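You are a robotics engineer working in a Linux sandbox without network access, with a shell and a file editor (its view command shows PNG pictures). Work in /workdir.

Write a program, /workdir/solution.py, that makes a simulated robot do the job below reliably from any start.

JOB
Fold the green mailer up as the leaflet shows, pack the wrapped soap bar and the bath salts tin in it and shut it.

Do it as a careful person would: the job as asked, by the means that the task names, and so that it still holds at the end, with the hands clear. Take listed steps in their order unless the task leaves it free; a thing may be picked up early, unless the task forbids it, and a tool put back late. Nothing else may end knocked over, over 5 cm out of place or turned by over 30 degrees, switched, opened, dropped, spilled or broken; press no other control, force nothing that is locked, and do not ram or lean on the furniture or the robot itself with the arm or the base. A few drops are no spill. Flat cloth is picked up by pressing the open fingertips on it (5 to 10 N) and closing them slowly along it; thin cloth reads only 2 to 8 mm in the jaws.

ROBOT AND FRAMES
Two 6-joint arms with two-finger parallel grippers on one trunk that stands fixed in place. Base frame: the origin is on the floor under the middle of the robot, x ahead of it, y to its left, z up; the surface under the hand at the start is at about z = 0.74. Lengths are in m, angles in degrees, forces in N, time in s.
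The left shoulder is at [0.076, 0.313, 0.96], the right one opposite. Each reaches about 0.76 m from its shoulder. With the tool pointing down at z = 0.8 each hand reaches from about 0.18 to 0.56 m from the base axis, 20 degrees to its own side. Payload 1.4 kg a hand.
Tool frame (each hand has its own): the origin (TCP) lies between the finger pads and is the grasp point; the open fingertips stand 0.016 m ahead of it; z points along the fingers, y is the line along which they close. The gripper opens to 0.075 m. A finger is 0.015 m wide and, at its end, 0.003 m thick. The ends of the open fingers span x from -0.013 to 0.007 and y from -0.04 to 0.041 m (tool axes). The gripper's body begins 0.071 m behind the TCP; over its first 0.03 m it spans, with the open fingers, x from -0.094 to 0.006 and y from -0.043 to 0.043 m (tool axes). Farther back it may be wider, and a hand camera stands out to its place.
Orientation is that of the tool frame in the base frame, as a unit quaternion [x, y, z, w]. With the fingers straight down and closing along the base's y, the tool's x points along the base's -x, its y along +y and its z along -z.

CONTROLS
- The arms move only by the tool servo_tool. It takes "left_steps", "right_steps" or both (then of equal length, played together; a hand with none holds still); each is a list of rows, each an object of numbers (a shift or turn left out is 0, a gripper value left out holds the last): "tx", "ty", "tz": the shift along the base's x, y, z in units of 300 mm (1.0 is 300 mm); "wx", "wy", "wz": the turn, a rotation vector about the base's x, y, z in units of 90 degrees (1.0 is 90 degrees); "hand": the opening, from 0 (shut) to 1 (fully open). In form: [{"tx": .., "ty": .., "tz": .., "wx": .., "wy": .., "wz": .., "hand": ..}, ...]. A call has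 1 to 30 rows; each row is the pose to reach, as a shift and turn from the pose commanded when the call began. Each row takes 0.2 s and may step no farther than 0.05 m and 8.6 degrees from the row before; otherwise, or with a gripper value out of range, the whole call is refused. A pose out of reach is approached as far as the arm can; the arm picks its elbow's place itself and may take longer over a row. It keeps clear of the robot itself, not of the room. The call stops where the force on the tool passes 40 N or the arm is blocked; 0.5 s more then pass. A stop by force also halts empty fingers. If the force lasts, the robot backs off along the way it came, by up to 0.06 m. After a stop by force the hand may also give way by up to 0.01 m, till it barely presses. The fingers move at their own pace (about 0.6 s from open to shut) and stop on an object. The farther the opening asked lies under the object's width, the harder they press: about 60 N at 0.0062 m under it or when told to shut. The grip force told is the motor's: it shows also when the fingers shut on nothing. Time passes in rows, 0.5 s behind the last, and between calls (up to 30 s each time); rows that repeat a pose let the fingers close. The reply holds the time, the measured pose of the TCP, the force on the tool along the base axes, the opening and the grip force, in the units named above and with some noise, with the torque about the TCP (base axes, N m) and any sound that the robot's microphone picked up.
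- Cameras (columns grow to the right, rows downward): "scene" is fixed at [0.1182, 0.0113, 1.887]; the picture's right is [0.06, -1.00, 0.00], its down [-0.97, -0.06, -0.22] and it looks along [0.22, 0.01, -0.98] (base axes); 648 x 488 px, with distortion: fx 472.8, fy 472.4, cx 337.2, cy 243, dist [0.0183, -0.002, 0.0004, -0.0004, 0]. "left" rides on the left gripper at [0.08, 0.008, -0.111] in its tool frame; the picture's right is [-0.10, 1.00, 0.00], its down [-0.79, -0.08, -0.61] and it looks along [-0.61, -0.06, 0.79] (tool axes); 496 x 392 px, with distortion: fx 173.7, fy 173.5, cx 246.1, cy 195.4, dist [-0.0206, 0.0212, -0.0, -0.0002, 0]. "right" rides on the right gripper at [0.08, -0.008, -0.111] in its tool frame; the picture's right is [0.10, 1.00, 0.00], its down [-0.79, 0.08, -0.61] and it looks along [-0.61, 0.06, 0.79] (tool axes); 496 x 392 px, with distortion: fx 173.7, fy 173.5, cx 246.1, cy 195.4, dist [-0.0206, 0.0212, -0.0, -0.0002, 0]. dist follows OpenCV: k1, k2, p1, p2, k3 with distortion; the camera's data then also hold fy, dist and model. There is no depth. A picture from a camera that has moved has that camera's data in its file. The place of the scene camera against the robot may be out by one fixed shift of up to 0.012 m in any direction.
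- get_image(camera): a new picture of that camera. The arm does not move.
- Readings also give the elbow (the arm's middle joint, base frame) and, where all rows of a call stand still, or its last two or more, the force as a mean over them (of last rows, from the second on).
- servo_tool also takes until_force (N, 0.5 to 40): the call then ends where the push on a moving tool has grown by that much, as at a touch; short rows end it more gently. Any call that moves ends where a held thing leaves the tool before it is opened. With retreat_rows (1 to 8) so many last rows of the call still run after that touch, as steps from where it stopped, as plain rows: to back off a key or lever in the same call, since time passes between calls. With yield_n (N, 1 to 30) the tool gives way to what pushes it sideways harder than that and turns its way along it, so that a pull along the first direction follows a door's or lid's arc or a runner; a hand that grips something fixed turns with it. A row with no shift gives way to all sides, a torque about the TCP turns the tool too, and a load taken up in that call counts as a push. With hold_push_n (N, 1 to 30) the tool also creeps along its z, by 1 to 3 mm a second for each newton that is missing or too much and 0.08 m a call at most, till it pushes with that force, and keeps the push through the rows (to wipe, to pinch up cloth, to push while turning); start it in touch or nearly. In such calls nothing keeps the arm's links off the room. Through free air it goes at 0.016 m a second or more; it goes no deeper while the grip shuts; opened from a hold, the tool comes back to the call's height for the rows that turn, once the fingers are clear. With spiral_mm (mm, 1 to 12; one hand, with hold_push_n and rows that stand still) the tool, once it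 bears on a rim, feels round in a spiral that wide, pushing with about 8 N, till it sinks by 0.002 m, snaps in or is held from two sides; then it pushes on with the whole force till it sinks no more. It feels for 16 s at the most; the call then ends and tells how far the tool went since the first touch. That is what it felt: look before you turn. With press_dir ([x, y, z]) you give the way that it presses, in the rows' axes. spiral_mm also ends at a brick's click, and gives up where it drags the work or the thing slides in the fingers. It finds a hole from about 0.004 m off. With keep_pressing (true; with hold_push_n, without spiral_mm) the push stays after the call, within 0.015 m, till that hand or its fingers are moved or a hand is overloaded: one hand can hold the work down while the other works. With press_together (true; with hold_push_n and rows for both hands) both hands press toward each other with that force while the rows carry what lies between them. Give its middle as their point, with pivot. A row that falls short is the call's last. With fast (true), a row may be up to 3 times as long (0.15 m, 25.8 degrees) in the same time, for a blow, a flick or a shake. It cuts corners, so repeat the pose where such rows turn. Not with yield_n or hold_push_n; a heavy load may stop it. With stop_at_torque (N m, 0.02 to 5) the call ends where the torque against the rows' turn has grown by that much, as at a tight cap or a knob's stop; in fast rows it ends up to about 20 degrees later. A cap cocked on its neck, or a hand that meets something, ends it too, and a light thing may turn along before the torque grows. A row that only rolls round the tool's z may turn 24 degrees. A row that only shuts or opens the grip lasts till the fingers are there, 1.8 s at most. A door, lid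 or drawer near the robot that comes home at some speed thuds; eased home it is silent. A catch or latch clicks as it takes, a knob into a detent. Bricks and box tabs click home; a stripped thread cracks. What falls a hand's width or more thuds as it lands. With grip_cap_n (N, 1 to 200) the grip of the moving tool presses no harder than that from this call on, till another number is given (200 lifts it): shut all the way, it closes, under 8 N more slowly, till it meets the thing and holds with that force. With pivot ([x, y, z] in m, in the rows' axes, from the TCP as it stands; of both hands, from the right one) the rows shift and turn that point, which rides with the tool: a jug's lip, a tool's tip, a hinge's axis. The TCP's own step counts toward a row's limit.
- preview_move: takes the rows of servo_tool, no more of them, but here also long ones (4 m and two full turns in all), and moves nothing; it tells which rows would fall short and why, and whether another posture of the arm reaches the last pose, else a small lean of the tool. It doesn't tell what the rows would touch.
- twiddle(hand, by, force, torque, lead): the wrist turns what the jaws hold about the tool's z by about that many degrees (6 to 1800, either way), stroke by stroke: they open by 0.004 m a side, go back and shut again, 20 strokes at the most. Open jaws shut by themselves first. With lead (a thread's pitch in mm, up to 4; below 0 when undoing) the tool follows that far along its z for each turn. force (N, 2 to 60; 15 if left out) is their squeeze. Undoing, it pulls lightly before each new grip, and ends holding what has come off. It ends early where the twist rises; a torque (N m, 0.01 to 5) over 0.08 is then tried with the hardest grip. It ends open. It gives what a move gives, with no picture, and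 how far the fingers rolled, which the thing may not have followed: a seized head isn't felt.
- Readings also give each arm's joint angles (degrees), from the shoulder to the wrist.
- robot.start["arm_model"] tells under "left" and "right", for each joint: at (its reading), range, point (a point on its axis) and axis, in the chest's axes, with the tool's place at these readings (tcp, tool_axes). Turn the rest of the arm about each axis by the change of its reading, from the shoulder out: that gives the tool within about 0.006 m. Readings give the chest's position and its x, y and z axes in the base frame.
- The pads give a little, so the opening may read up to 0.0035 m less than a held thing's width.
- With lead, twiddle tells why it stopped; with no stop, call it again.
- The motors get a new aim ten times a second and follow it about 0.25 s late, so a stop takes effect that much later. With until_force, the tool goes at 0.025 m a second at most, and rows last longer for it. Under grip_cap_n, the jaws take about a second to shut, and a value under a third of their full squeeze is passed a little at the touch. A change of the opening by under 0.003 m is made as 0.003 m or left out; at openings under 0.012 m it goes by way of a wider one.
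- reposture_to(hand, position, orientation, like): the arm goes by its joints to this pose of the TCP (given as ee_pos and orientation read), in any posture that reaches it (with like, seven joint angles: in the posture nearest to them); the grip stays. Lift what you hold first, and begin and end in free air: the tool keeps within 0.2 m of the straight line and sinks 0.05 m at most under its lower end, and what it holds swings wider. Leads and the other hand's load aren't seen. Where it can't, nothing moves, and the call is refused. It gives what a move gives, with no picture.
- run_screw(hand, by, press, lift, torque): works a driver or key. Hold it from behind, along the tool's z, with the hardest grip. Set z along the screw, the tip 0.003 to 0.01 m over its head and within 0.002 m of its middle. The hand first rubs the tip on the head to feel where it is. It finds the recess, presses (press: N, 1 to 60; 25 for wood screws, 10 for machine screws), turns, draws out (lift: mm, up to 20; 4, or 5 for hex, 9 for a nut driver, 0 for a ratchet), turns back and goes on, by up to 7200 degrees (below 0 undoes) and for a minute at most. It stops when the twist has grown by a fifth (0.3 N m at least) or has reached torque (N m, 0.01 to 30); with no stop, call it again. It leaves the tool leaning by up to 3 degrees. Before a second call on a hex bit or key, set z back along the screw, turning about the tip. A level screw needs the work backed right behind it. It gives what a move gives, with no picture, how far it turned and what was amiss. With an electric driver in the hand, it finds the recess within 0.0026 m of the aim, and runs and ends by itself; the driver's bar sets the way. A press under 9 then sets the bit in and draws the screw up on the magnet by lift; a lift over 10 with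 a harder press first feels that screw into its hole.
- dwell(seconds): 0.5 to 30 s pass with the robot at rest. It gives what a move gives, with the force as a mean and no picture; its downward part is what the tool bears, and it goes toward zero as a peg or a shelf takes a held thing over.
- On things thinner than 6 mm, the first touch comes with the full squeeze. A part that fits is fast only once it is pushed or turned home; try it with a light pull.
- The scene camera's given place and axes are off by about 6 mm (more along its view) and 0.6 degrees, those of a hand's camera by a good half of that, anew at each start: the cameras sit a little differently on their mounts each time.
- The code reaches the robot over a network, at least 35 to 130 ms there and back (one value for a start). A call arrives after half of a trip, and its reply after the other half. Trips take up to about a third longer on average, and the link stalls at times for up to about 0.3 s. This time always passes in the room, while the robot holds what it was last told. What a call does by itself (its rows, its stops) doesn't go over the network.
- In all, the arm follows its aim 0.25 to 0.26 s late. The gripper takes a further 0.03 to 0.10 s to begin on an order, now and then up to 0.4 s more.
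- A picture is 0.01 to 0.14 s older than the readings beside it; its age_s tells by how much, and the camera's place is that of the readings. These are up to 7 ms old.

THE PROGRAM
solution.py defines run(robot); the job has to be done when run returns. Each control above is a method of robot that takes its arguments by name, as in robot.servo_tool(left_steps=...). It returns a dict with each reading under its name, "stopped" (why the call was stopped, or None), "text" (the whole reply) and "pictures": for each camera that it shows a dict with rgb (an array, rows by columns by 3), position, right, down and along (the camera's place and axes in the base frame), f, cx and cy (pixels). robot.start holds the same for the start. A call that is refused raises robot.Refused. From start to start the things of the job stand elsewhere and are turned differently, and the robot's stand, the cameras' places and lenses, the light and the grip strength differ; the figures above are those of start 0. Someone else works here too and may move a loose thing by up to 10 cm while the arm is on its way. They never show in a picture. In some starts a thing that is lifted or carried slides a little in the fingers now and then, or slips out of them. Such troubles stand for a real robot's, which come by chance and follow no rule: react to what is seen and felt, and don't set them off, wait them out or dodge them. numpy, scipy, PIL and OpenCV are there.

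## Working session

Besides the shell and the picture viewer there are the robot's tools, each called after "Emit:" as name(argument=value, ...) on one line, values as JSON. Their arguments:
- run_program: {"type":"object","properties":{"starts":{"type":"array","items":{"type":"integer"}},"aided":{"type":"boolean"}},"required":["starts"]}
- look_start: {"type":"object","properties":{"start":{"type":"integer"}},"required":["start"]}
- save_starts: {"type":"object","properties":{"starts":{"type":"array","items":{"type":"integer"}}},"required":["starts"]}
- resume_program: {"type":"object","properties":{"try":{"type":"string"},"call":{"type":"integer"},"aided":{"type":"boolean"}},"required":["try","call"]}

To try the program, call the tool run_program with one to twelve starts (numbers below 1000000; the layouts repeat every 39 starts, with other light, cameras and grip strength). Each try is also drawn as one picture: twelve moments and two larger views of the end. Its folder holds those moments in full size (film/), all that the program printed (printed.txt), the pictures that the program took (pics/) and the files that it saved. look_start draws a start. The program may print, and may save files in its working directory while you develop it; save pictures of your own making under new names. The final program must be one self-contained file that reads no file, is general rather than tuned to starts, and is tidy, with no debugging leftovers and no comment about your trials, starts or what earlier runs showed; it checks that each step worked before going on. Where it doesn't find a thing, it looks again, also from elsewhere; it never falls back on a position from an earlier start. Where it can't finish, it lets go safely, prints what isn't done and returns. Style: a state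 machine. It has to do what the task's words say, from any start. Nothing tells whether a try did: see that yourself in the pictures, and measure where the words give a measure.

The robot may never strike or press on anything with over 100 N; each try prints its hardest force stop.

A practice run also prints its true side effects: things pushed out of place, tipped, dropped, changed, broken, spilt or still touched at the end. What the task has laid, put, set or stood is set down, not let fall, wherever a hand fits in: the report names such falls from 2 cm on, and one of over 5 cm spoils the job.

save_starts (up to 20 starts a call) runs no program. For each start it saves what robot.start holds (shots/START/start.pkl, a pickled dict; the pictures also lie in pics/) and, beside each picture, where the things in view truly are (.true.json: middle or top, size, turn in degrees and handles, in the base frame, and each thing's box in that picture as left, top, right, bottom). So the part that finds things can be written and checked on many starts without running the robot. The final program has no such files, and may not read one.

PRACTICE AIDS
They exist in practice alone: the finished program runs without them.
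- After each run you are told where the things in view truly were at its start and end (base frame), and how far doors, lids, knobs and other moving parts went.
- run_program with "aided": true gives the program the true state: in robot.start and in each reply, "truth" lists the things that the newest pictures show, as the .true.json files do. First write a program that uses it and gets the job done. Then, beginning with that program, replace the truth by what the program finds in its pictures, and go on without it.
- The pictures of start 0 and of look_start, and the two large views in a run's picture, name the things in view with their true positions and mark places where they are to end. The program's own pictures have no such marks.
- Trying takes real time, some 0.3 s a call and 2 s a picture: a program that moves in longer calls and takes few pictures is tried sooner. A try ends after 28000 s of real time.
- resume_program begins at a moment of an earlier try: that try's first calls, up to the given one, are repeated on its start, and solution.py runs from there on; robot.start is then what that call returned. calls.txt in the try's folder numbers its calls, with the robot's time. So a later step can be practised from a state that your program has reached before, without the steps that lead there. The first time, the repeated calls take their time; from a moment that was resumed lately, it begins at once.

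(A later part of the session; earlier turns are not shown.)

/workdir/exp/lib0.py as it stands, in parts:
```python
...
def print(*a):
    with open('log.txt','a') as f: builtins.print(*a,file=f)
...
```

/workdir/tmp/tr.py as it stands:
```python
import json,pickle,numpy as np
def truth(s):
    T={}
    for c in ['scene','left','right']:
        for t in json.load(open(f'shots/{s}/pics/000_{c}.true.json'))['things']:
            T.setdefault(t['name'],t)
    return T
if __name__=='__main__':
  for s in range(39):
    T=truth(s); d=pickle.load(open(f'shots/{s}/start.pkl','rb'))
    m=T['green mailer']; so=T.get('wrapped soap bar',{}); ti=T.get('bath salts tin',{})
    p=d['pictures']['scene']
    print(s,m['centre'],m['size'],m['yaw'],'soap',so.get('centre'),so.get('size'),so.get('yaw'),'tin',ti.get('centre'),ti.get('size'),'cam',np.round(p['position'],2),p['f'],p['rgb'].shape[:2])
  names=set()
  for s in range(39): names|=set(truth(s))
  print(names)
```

View /workdir/tmp/top0.png

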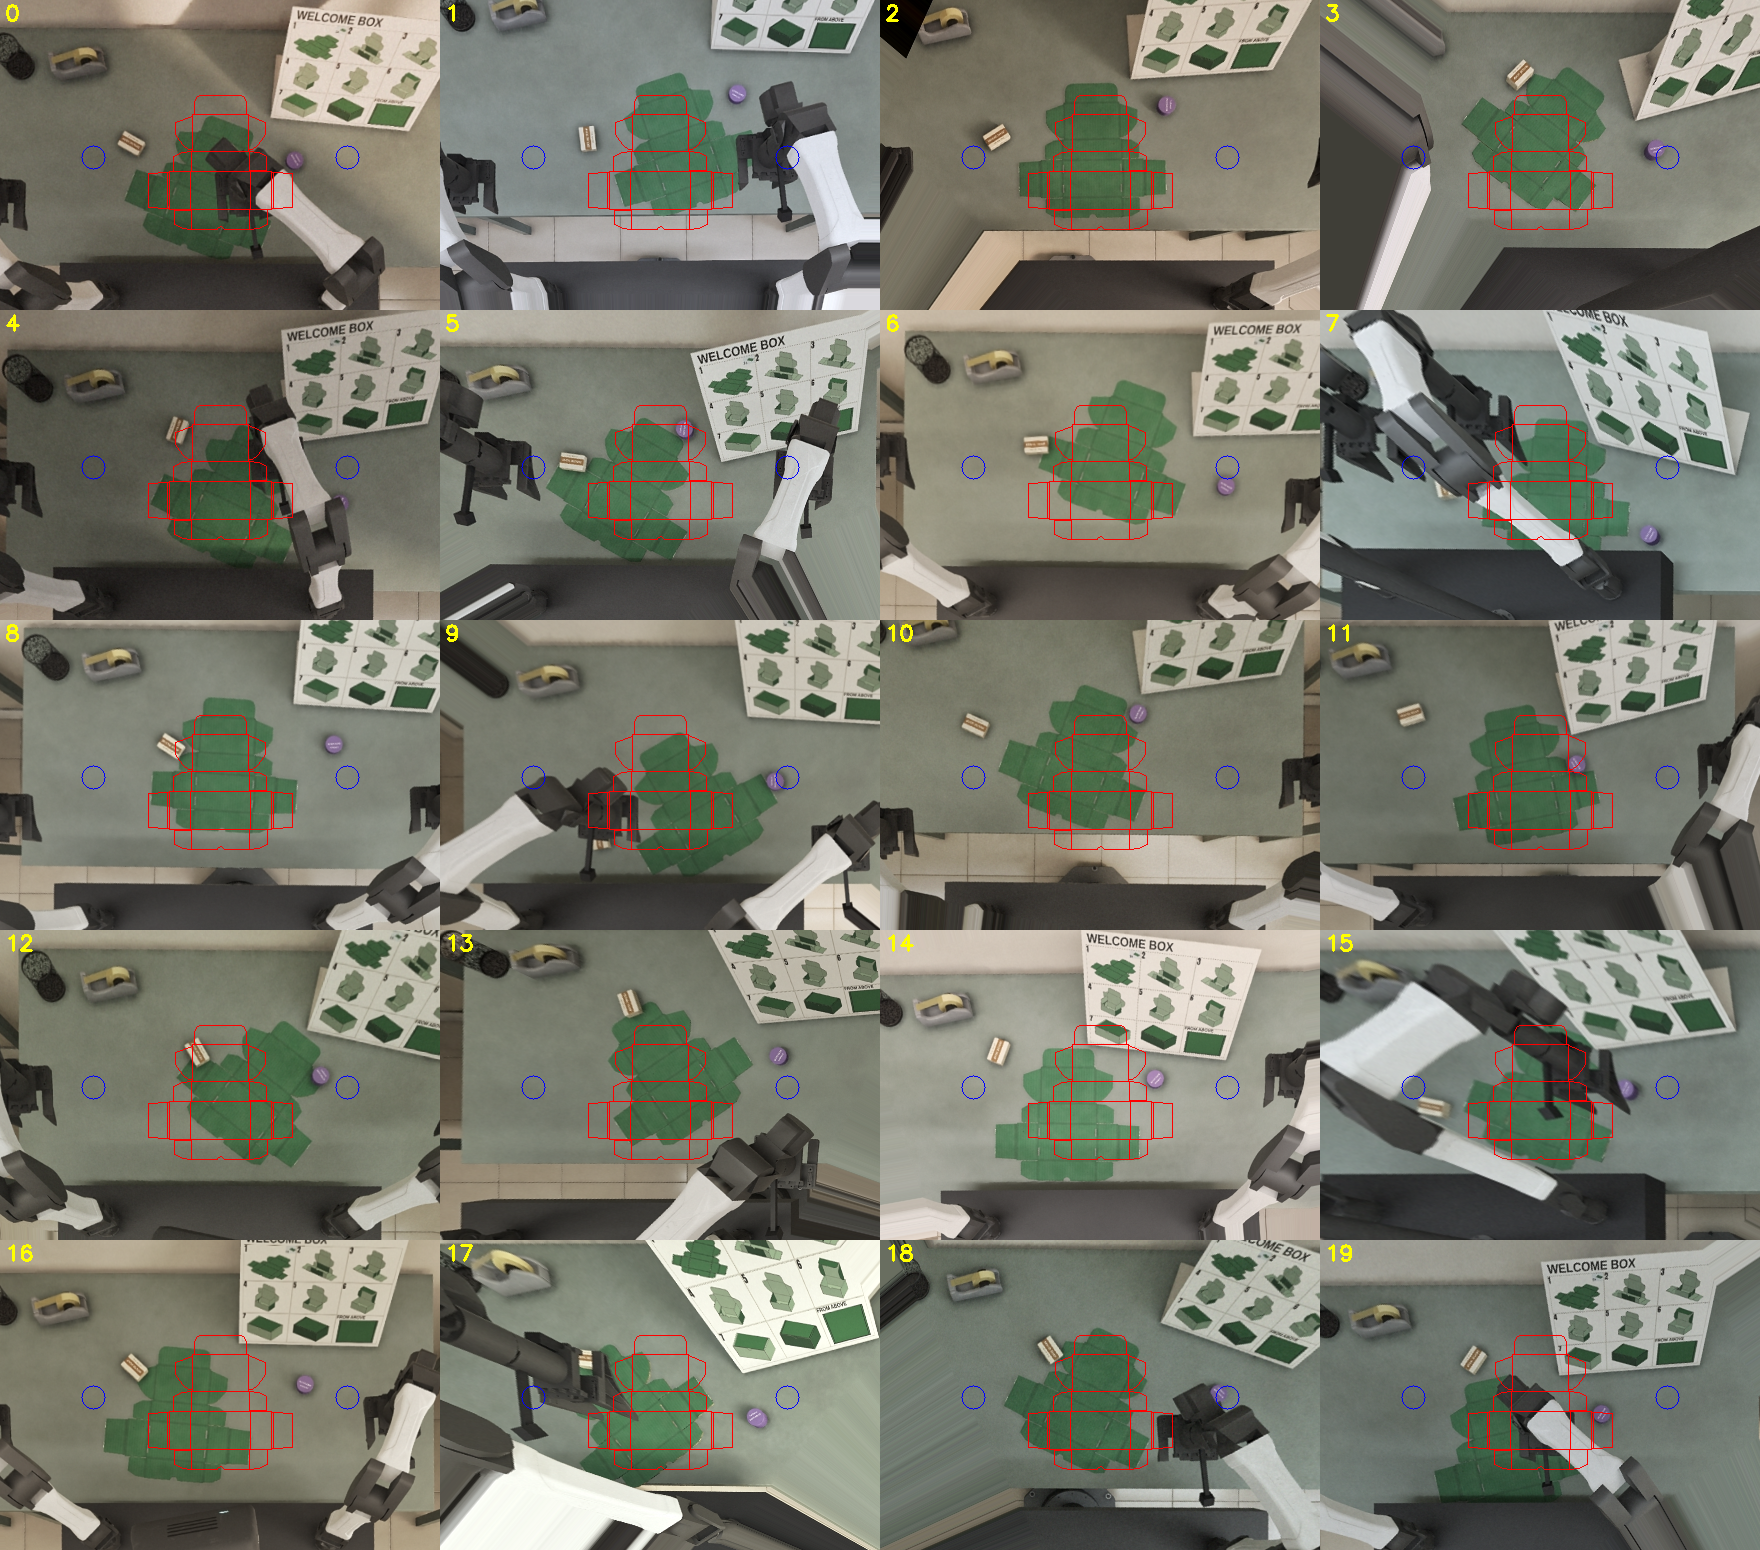

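View /workdir/tmp/top1.png

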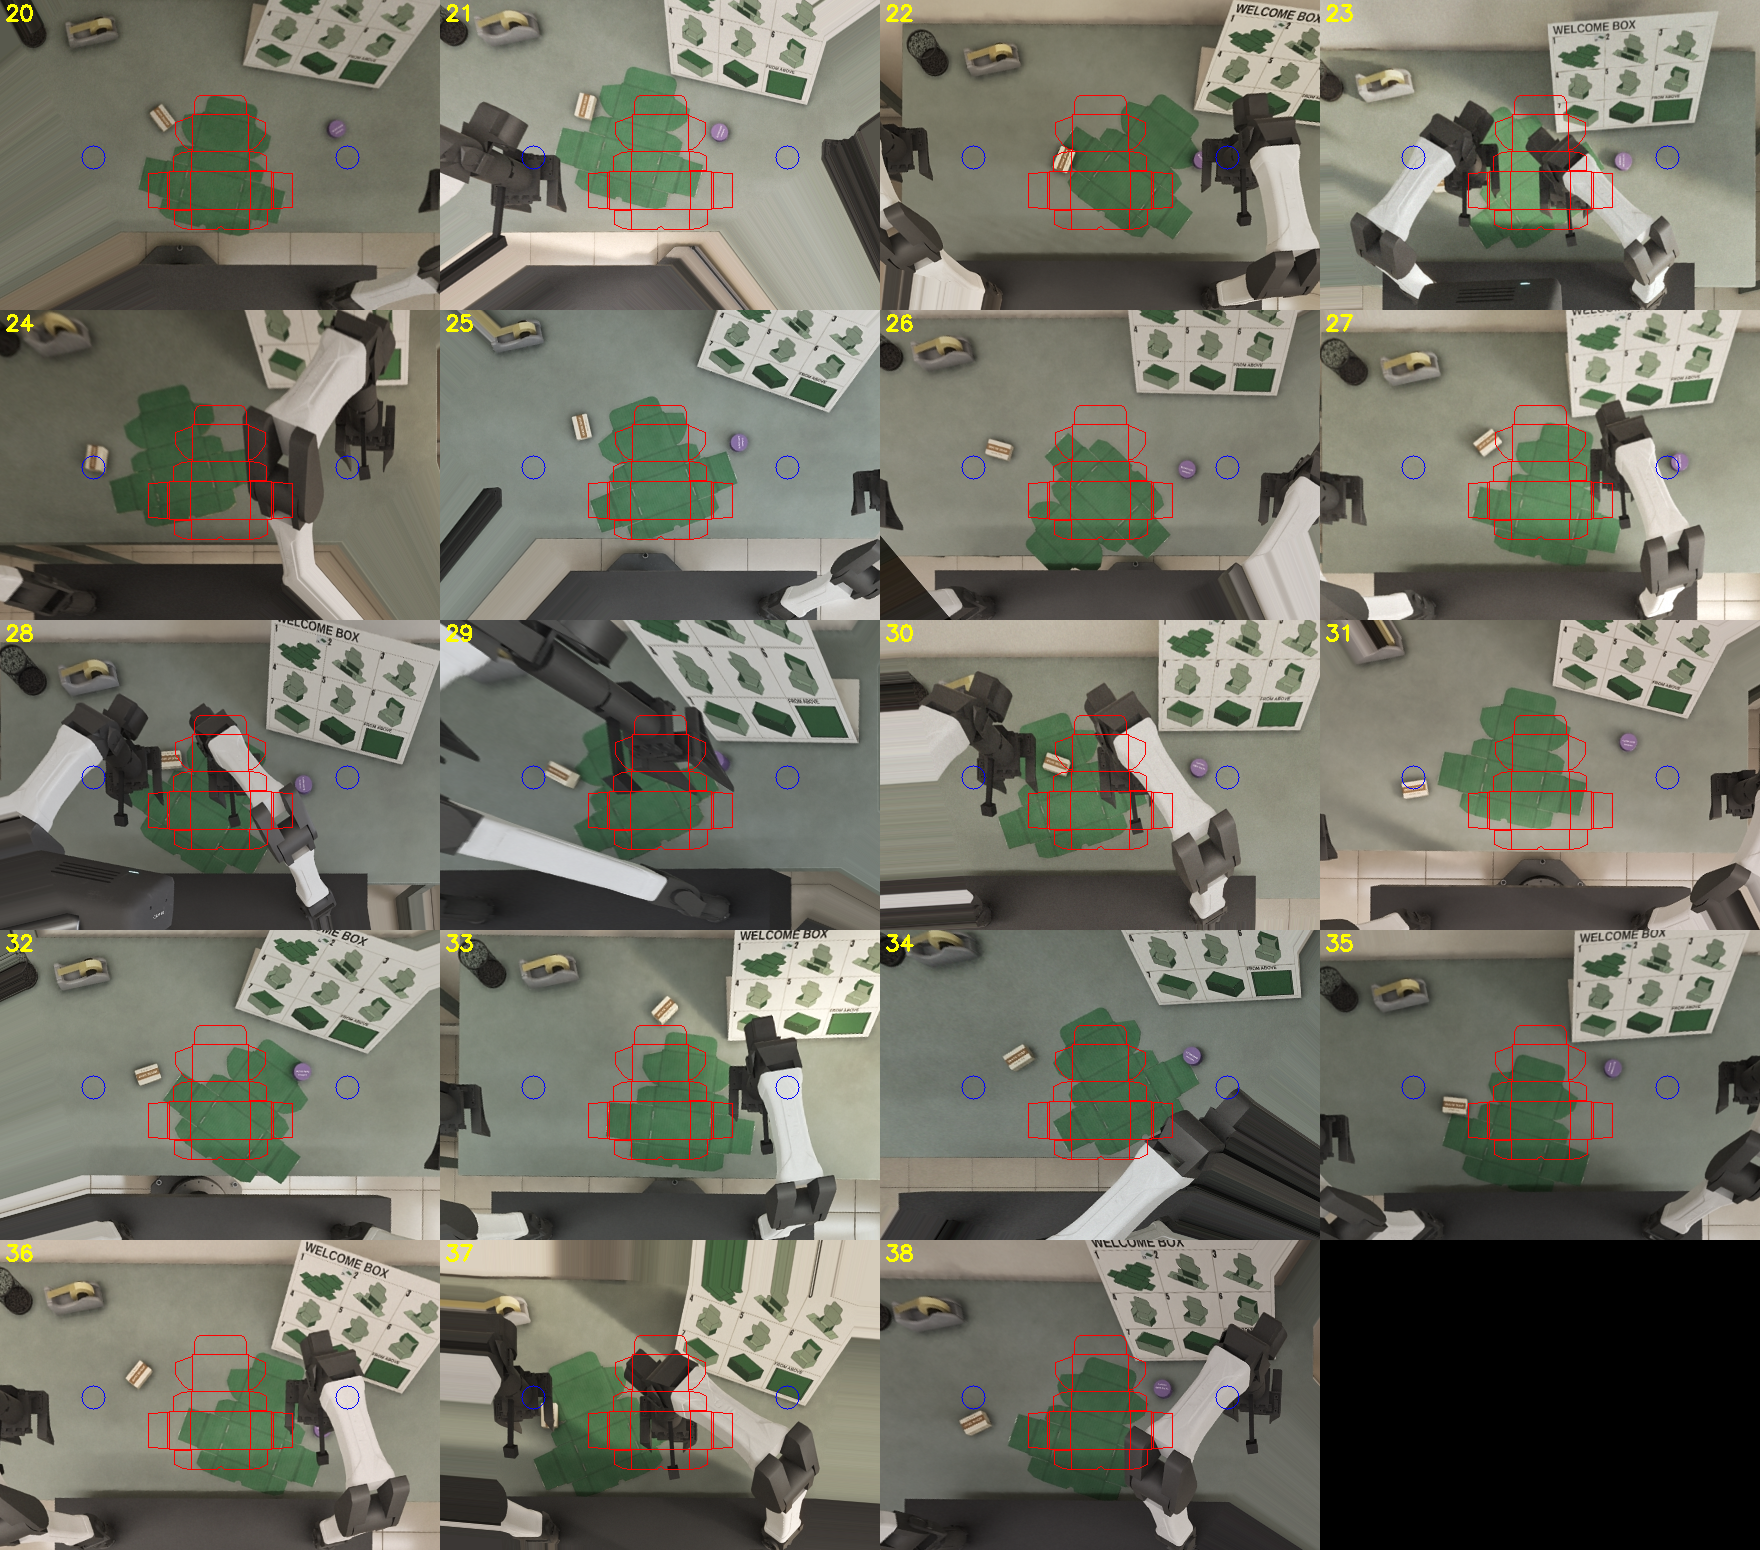

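```bash
cd /workdir && python3 - <<'E'
exec(open('tmp/tr.py').read())
for s in range(39):
    T=truth(s); l=T.get('leaflet',{}); p=T.get('pen pot',{})
    print(s,{k:v for k,v in l.items() if k not in('name','box')},p.get('centre'))
E
python3 - <<'E'
import cv2,numpy as np
ims=[cv2.imread(f'/workdir/shots/{s}/pics/000_scene.png') for s in (7,29,17,3)]
cv2.imwrite('/workdir/tmp/m.png',np.vstack([np.hstack(ims[:2]),np.hstack(ims[2:])]))
E
```

```text
0 [0.327, 0.065, 0.741] [0.181, 0.112, 0.002] -111.0 soap [0.525, 0.264, 0.749] [0.07, 0.046, 0.018] 61.0 tin [0.477, -0.225, 0.749] [0.051, 0.051, 0.018] cam [0.12 0.01 1.89] 472.8 (488, 648)
1 [0.448, -0.08, 0.741] [0.181, 0.112, 0.002] -72.0 soap [0.537, 0.22, 0.749] [0.07, 0.046, 0.018] 6.0 tin [0.666, -0.229, 0.749] [0.051, 0.051, 0.018] cam [0.11 0.02 1.84] 533.0 (488, 648)
2 [0.414, 0.029, 0.741] [0.181, 0.112, 0.002] -89.0 soap [0.535, 0.315, 0.749] [0.07, 0.046, 0.018] -58.0 tin [0.626, -0.187, 0.749] [0.051, 0.051, 0.018] cam [0.12 0.24 1.83] 535.3 (488, 648)
3 [0.494, 0.036, 0.741] [0.181, 0.112, 0.002] -128.0 soap [0.726, 0.067, 0.749] [0.07, 0.046, 0.018] 136.0 tin [0.502, -0.336, 0.749] [0.051, 0.051, 0.018] cam [-0.15  0.32  1.62] 657.8 (488, 648)
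4 [0.322, -0.005, 0.741] [0.181, 0.112, 0.002] -114.0 soap [0.584, 0.132, 0.749] [0.07, 0.046, 0.018] 160.0 tin [0.369, -0.355, 0.749] [0.051, 0.051, 0.018] cam [ 0.06 -0.21  1.87] 479.2 (488, 648)
5 [0.339, 0.135, 0.741] [0.181, 0.112, 0.002] -120.0 soap [0.478, 0.261, 0.751] [0.07, 0.046, 0.018] 83.0 tin [0.578, -0.073, 0.749] [0.051, 0.051, 0.018] cam [ 0.09 -0.33  1.78] 564.6 (488, 648)
6 [0.448, -0.031, 0.741] [0.181, 0.112, 0.002] -109.0 soap [0.534, 0.195, 0.75] [0.07, 0.046, 0.018] -87.0 tin [0.418, -0.371, 0.749] [0.051, 0.051, 0.018] cam [ 0.09 -0.1   1.87] 451.3 (488, 648)
7 [0.335, -0.051, 0.741] [0.181, 0.112, 0.002] -94.0 soap [0.412, 0.268, 0.749] [0.07, 0.046, 0.018] 13.0 tin [0.269, -0.34, 0.749] [0.051, 0.051, 0.018] cam [-0.47 -1.07  1.99] 671.3 (488, 648)
8 [0.437, -0.01, 0.741] [0.181, 0.112, 0.002] -93.0 soap [0.572, 0.149, 0.749] [0.07, 0.046, 0.018] -123.0 tin [0.582, -0.338, 0.749] [0.051, 0.051, 0.018] cam [ 0.21 -0.16  1.89] 455.7 (488, 648)
9 [0.339, -0.139, 0.741] [0.181, 0.112, 0.002] -60.0 soap [0.299, 0.179, 0.749] [0.07, 0.046, 0.018] 10.0 tin [0.466, -0.346, 0.749] [0.051, 0.051, 0.018] cam [ 0.18 -0.44  1.82] 479.4 (488, 648)
10 [0.469, 0.094, 0.741] [0.181, 0.112, 0.002] -110.0 soap [0.628, 0.383, 0.749] [0.07, 0.046, 0.018] 66.0 tin [0.666, -0.1, 0.749] [0.051, 0.051, 0.018] cam [0.19 0.07 1.87] 513.8 (488, 648)
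11 [0.4, 0.035, 0.741] [0.181, 0.112, 0.002] -79.0 soap [0.655, 0.381, 0.749] [0.07, 0.046, 0.018] -73.0 tin [0.506, -0.118, 0.75] [0.051, 0.051, 0.018] cam [ 0.1  -0.16  1.84] 479.4 (488, 648)
12 [0.404, -0.074, 0.741] [0.181, 0.112, 0.002] -128.0 soap [0.568, 0.067, 0.751] [0.07, 0.046, 0.018] 30.0 tin [0.5, -0.297, 0.751] [0.051, 0.051, 0.018] cam [0.06 0.01 1.83] 495.7 (488, 648)
13 [0.477, -0.067, 0.741] [0.181, 0.112, 0.002] -56.0 soap [0.738, 0.087, 0.75] [0.07, 0.046, 0.018] -159.0 tin [0.581, -0.357, 0.749] [0.051, 0.051, 0.018] cam [ 0.31 -0.74  1.7 ] 543.0 (488, 648)
14 [0.315, 0.108, 0.741] [0.181, 0.112, 0.002] -91.0 soap [0.588, 0.313, 0.749] [0.07, 0.046, 0.018] 159.0 tin [0.5, -0.159, 0.749] [0.051, 0.051, 0.018] cam [ 0.12 -0.1   1.83] 593.9 (488, 648)
15 [0.369, -0.01, 0.741] [0.181, 0.112, 0.002] -110.0 soap [0.403, 0.287, 0.749] [0.07, 0.046, 0.018] -102.0 tin [0.455, -0.285, 0.749] [0.051, 0.051, 0.018] cam [-0.27 -1.36  1.87] 671.3 (488, 648)
16 [0.368, 0.127, 0.741] [0.181, 0.112, 0.002] -95.0 soap [0.587, 0.254, 0.751] [0.07, 0.046, 0.018] 46.0 tin [0.537, -0.257, 0.749] [0.051, 0.051, 0.018] cam [-0.07 -0.05  2.19] 671.3 (488, 648)
17 [0.36, 0.052, 0.741] [0.181, 0.112, 0.002] -53.0 soap [0.572, 0.207, 0.751] [0.07, 0.046, 0.018] 84.0 tin [0.404, -0.291, 0.749] [0.051, 0.051, 0.018] cam [ 0.02 -0.83  1.51] 669.5 (488, 648)
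18 [0.409, 0.067, 0.741] [0.181, 0.112, 0.002] -116.0 soap [0.622, 0.148, 0.75] [0.07, 0.046, 0.018] -145.0 tin [0.495, -0.351, 0.749] [0.051, 0.051, 0.018] cam [0.32 0.22 1.84] 507.4 (488, 648)
19 [0.264, 0.1, 0.741] [0.181, 0.112, 0.002] -78.0 soap [0.597, 0.202, 0.749] [0.07, 0.046, 0.018] 145.0 tin [0.433, -0.178, 0.749] [0.051, 0.051, 0.018] cam [ 0.09 -0.19  1.84] 528.6 (488, 648)
20 [0.387, 0.005, 0.741] [0.181, 0.112, 0.002] -104.0 soap [0.604, 0.157, 0.749] [0.07, 0.046, 0.018] 38.0 tin [0.572, -0.371, 0.749] [0.051, 0.051, 0.018] cam [0.21 0.34 2.17] 671.3 (488, 648)
21 [0.468, 0.078, 0.741] [0.181, 0.112, 0.002] -105.0 soap [0.634, 0.203, 0.749] [0.07, 0.046, 0.018] -14.0 tin [0.556, -0.197, 0.749] [0.051, 0.051, 0.018] cam [ 0.21 -0.27  1.72] 593.3 (488, 648)
22 [0.401, -0.072, 0.741] [0.181, 0.112, 0.002] -126.0 soap [0.466, 0.11, 0.751] [0.07, 0.046, 0.018] -22.0 tin [0.467, -0.299, 0.75] [0.051, 0.051, 0.018] cam [0.15 0.04 1.89] 518.2 (488, 648)
23 [0.386, 0.018, 0.741] [0.181, 0.112, 0.002] -56.0 soap [0.417, 0.292, 0.749] [0.07, 0.046, 0.018] 95.0 tin [0.485, -0.245, 0.749] [0.051, 0.051, 0.018] cam [-0.03 -0.1   2.05] 671.3 (488, 648)
24 [0.445, 0.117, 0.741] [0.181, 0.112, 0.002] -77.0 soap [0.507, 0.372, 0.749] [0.07, 0.046, 0.018] 172.0 tin [0.608, -0.143, 0.749] [0.051, 0.051, 0.018] cam [-0.05 -0.51  1.64] 475.2 (488, 648)
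25 [0.399, -0.019, 0.741] [0.181, 0.112, 0.002] -70.0 soap [0.592, 0.227, 0.749] [0.07, 0.046, 0.018] 13.0 tin [0.544, -0.242, 0.749] [0.051, 0.051, 0.018] cam [0.19 0.13 2.19] 671.3 (488, 648)
26 [0.391, -0.011, 0.741] [0.181, 0.112, 0.002] 45.0 soap [0.526, 0.312, 0.749] [0.07, 0.046, 0.018] -106.0 tin [0.466, -0.251, 0.749] [0.051, 0.051, 0.018] cam [ 0.14 -0.24  1.83] 549.2 (488, 648)
27 [0.319, -0.024, 0.741] [0.181, 0.112, 0.002] -103.0 soap [0.546, 0.152, 0.749] [0.07, 0.046, 0.018] 128.0 tin [0.487, -0.415, 0.749] [0.051, 0.051, 0.018] cam [ 0.15 -0.09  1.87] 499.0 (488, 648)
28 [0.338, 0.06, 0.741] [0.181, 0.112, 0.002] -121.0 soap [0.524, 0.141, 0.749] [0.07, 0.046, 0.018] 94.0 tin [0.45, -0.258, 0.749] [0.051, 0.051, 0.018] cam [-0.1  -0.26  2.04] 671.3 (488, 648)
29 [0.392, 0.043, 0.741] [0.181, 0.112, 0.002] -63.0 soap [0.487, 0.28, 0.75] [0.07, 0.046, 0.018] -118.0 tin [0.524, -0.18, 0.749] [0.051, 0.051, 0.018] cam [-0.1  -1.07  1.54] 671.3 (488, 648)
30 [0.374, 0.081, 0.741] [0.181, 0.112, 0.002] -72.0 soap [0.504, 0.126, 0.751] [0.07, 0.046, 0.018] 71.0 tin [0.493, -0.295, 0.749] [0.051, 0.051, 0.018] cam [ 0.05 -0.16  1.77] 605.0 (488, 648)
31 [0.464, 0.068, 0.741] [0.181, 0.112, 0.002] -102.0 soap [0.444, 0.356, 0.749] [0.07, 0.046, 0.018] -80.0 tin [0.59, -0.28, 0.749] [0.051, 0.051, 0.018] cam [ 0.26 -0.06  1.87] 479.7 (488, 648)
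32 [0.354, -0.027, 0.741] [0.181, 0.112, 0.002] -125.0 soap [0.513, 0.226, 0.749] [0.07, 0.046, 0.018] 108.0 tin [0.522, -0.232, 0.751] [0.051, 0.051, 0.018] cam [0.31 0.2  1.85] 501.1 (488, 648)
33 [0.356, -0.064, 0.741] [0.181, 0.112, 0.002] -97.0 soap [0.706, -0.015, 0.749] [0.07, 0.046, 0.018] -44.0 tin [0.427, -0.374, 0.749] [0.051, 0.051, 0.018] cam [ 0.16 -0.12  1.85] 473.8 (488, 648)
34 [0.423, -0.085, 0.741] [0.181, 0.112, 0.002] -62.0 soap [0.552, 0.221, 0.749] [0.07, 0.046, 0.018] -58.0 tin [0.557, -0.287, 0.75] [0.051, 0.051, 0.018] cam [ 0.23 -0.68  1.69] 600.1 (488, 648)
35 [0.295, 0.081, 0.741] [0.181, 0.112, 0.002] -107.0 soap [0.428, 0.263, 0.749] [0.07, 0.046, 0.018] -96.0 tin [0.536, -0.212, 0.749] [0.051, 0.051, 0.018] cam [ 0.13 -0.01  1.89] 499.2 (488, 648)
36 [0.323, -0.104, 0.741] [0.181, 0.112, 0.002] -109.0 soap [0.538, 0.234, 0.749] [0.07, 0.046, 0.018] 141.0 tin [0.377, -0.318, 0.749] [0.051, 0.051, 0.018] cam [ 0.13 -0.06  1.82] 493.6 (488, 648)
37 [0.328, 0.162, 0.741] [0.181, 0.112, 0.002] -67.0 soap [0.417, 0.331, 0.751] [0.07, 0.046, 0.018] 1.0 tin [0.39, -0.189, 0.749] [0.051, 0.051, 0.018] cam [0.05 0.01 1.73] 665.3 (488, 648)
38 [0.313, 0.039, 0.741] [0.181, 0.112, 0.002] -108.0 soap [0.397, 0.351, 0.749] [0.07, 0.046, 0.018] 117.0 tin [0.505, -0.201, 0.749] [0.051, 0.051, 0.018] cam [ 0.1  -0.55  1.72] 544.4 (488, 648)
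{'green mailer back wall', 'green mailer left back ear', 'pen pot', 'green mailer lid', 'leaflet', 'green mailer right front ear', 'green mailer left outer wall', 'green mailer front wall', 'green mailer right lid wing', 'green mailer right outer wall', 'green mailer left wall top', 'green mailer left inner wall', 'bath salts tin', 'wrapped soap bar', 'green mailer tuck flap', 'green mailer', 'green mailer right back ear', 'green mailer left front ear', 'green mailer left lid wing', 'green mailer inside', 'green mailer right inner wall', 'green mailer right wall top'}
0 {} None
1 {} None
2 {} None
3 {} None
4 {} None
5 {'centre': [0.626, -0.365, 0.873], 'size': [0.42, 0.193, 0.265], 'yaw': -77.0, 'tilt': 0, 'foot_top_z': [0.74, 1.005]} None
6 {} [0.76, 0.5, 0.789]
7 {} None
8 {} None
9 {} None
10 {} None
11 {'centre': [0.745, -0.281, 0.873], 'size': [0.42, 0.193, 0.265], 'yaw': -75.0, 'tilt': 0, 'foot_top_z': [0.74, 1.005]} None
12 {'centre': [0.69, -0.486, 0.873], 'size': [0.42, 0.193, 0.265], 'yaw': -102.0, 'tilt': 0, 'foot_top_z': [0.74, 1.005]} None
13 {} None
14 {'centre': [0.68, -0.176, 0.873], 'size': [0.42, 0.193, 0.265], 'yaw': -97.0, 'tilt': 0, 'foot_top_z': [0.74, 1.005]} None
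15 {} None
16 {} None
17 {} None
18 {} None
19 {} None
20 {} None
21 {} None
22 {} None
23 {} None
24 {} None
25 {} None
26 {} None
27 {} None
28 {} None
29 {} None
30 {} None
31 {} None
32 {} None
33 {} None
34 {} None
35 {'centre': [0.727, -0.295, 0.873], 'size': [0.42, 0.193, 0.265], 'yaw': -87.0, 'tilt': 0, 'foot_top_z': [0.74, 1.005]} None
36 {} None
37 {} None
38 {'centre': [0.692, -0.324, 0.873], 'size': [0.42, 0.193, 0.265], 'yaw': -88.0, 'tilt': 0, 'foot_top_z': [0.74, 1.005]} None
```

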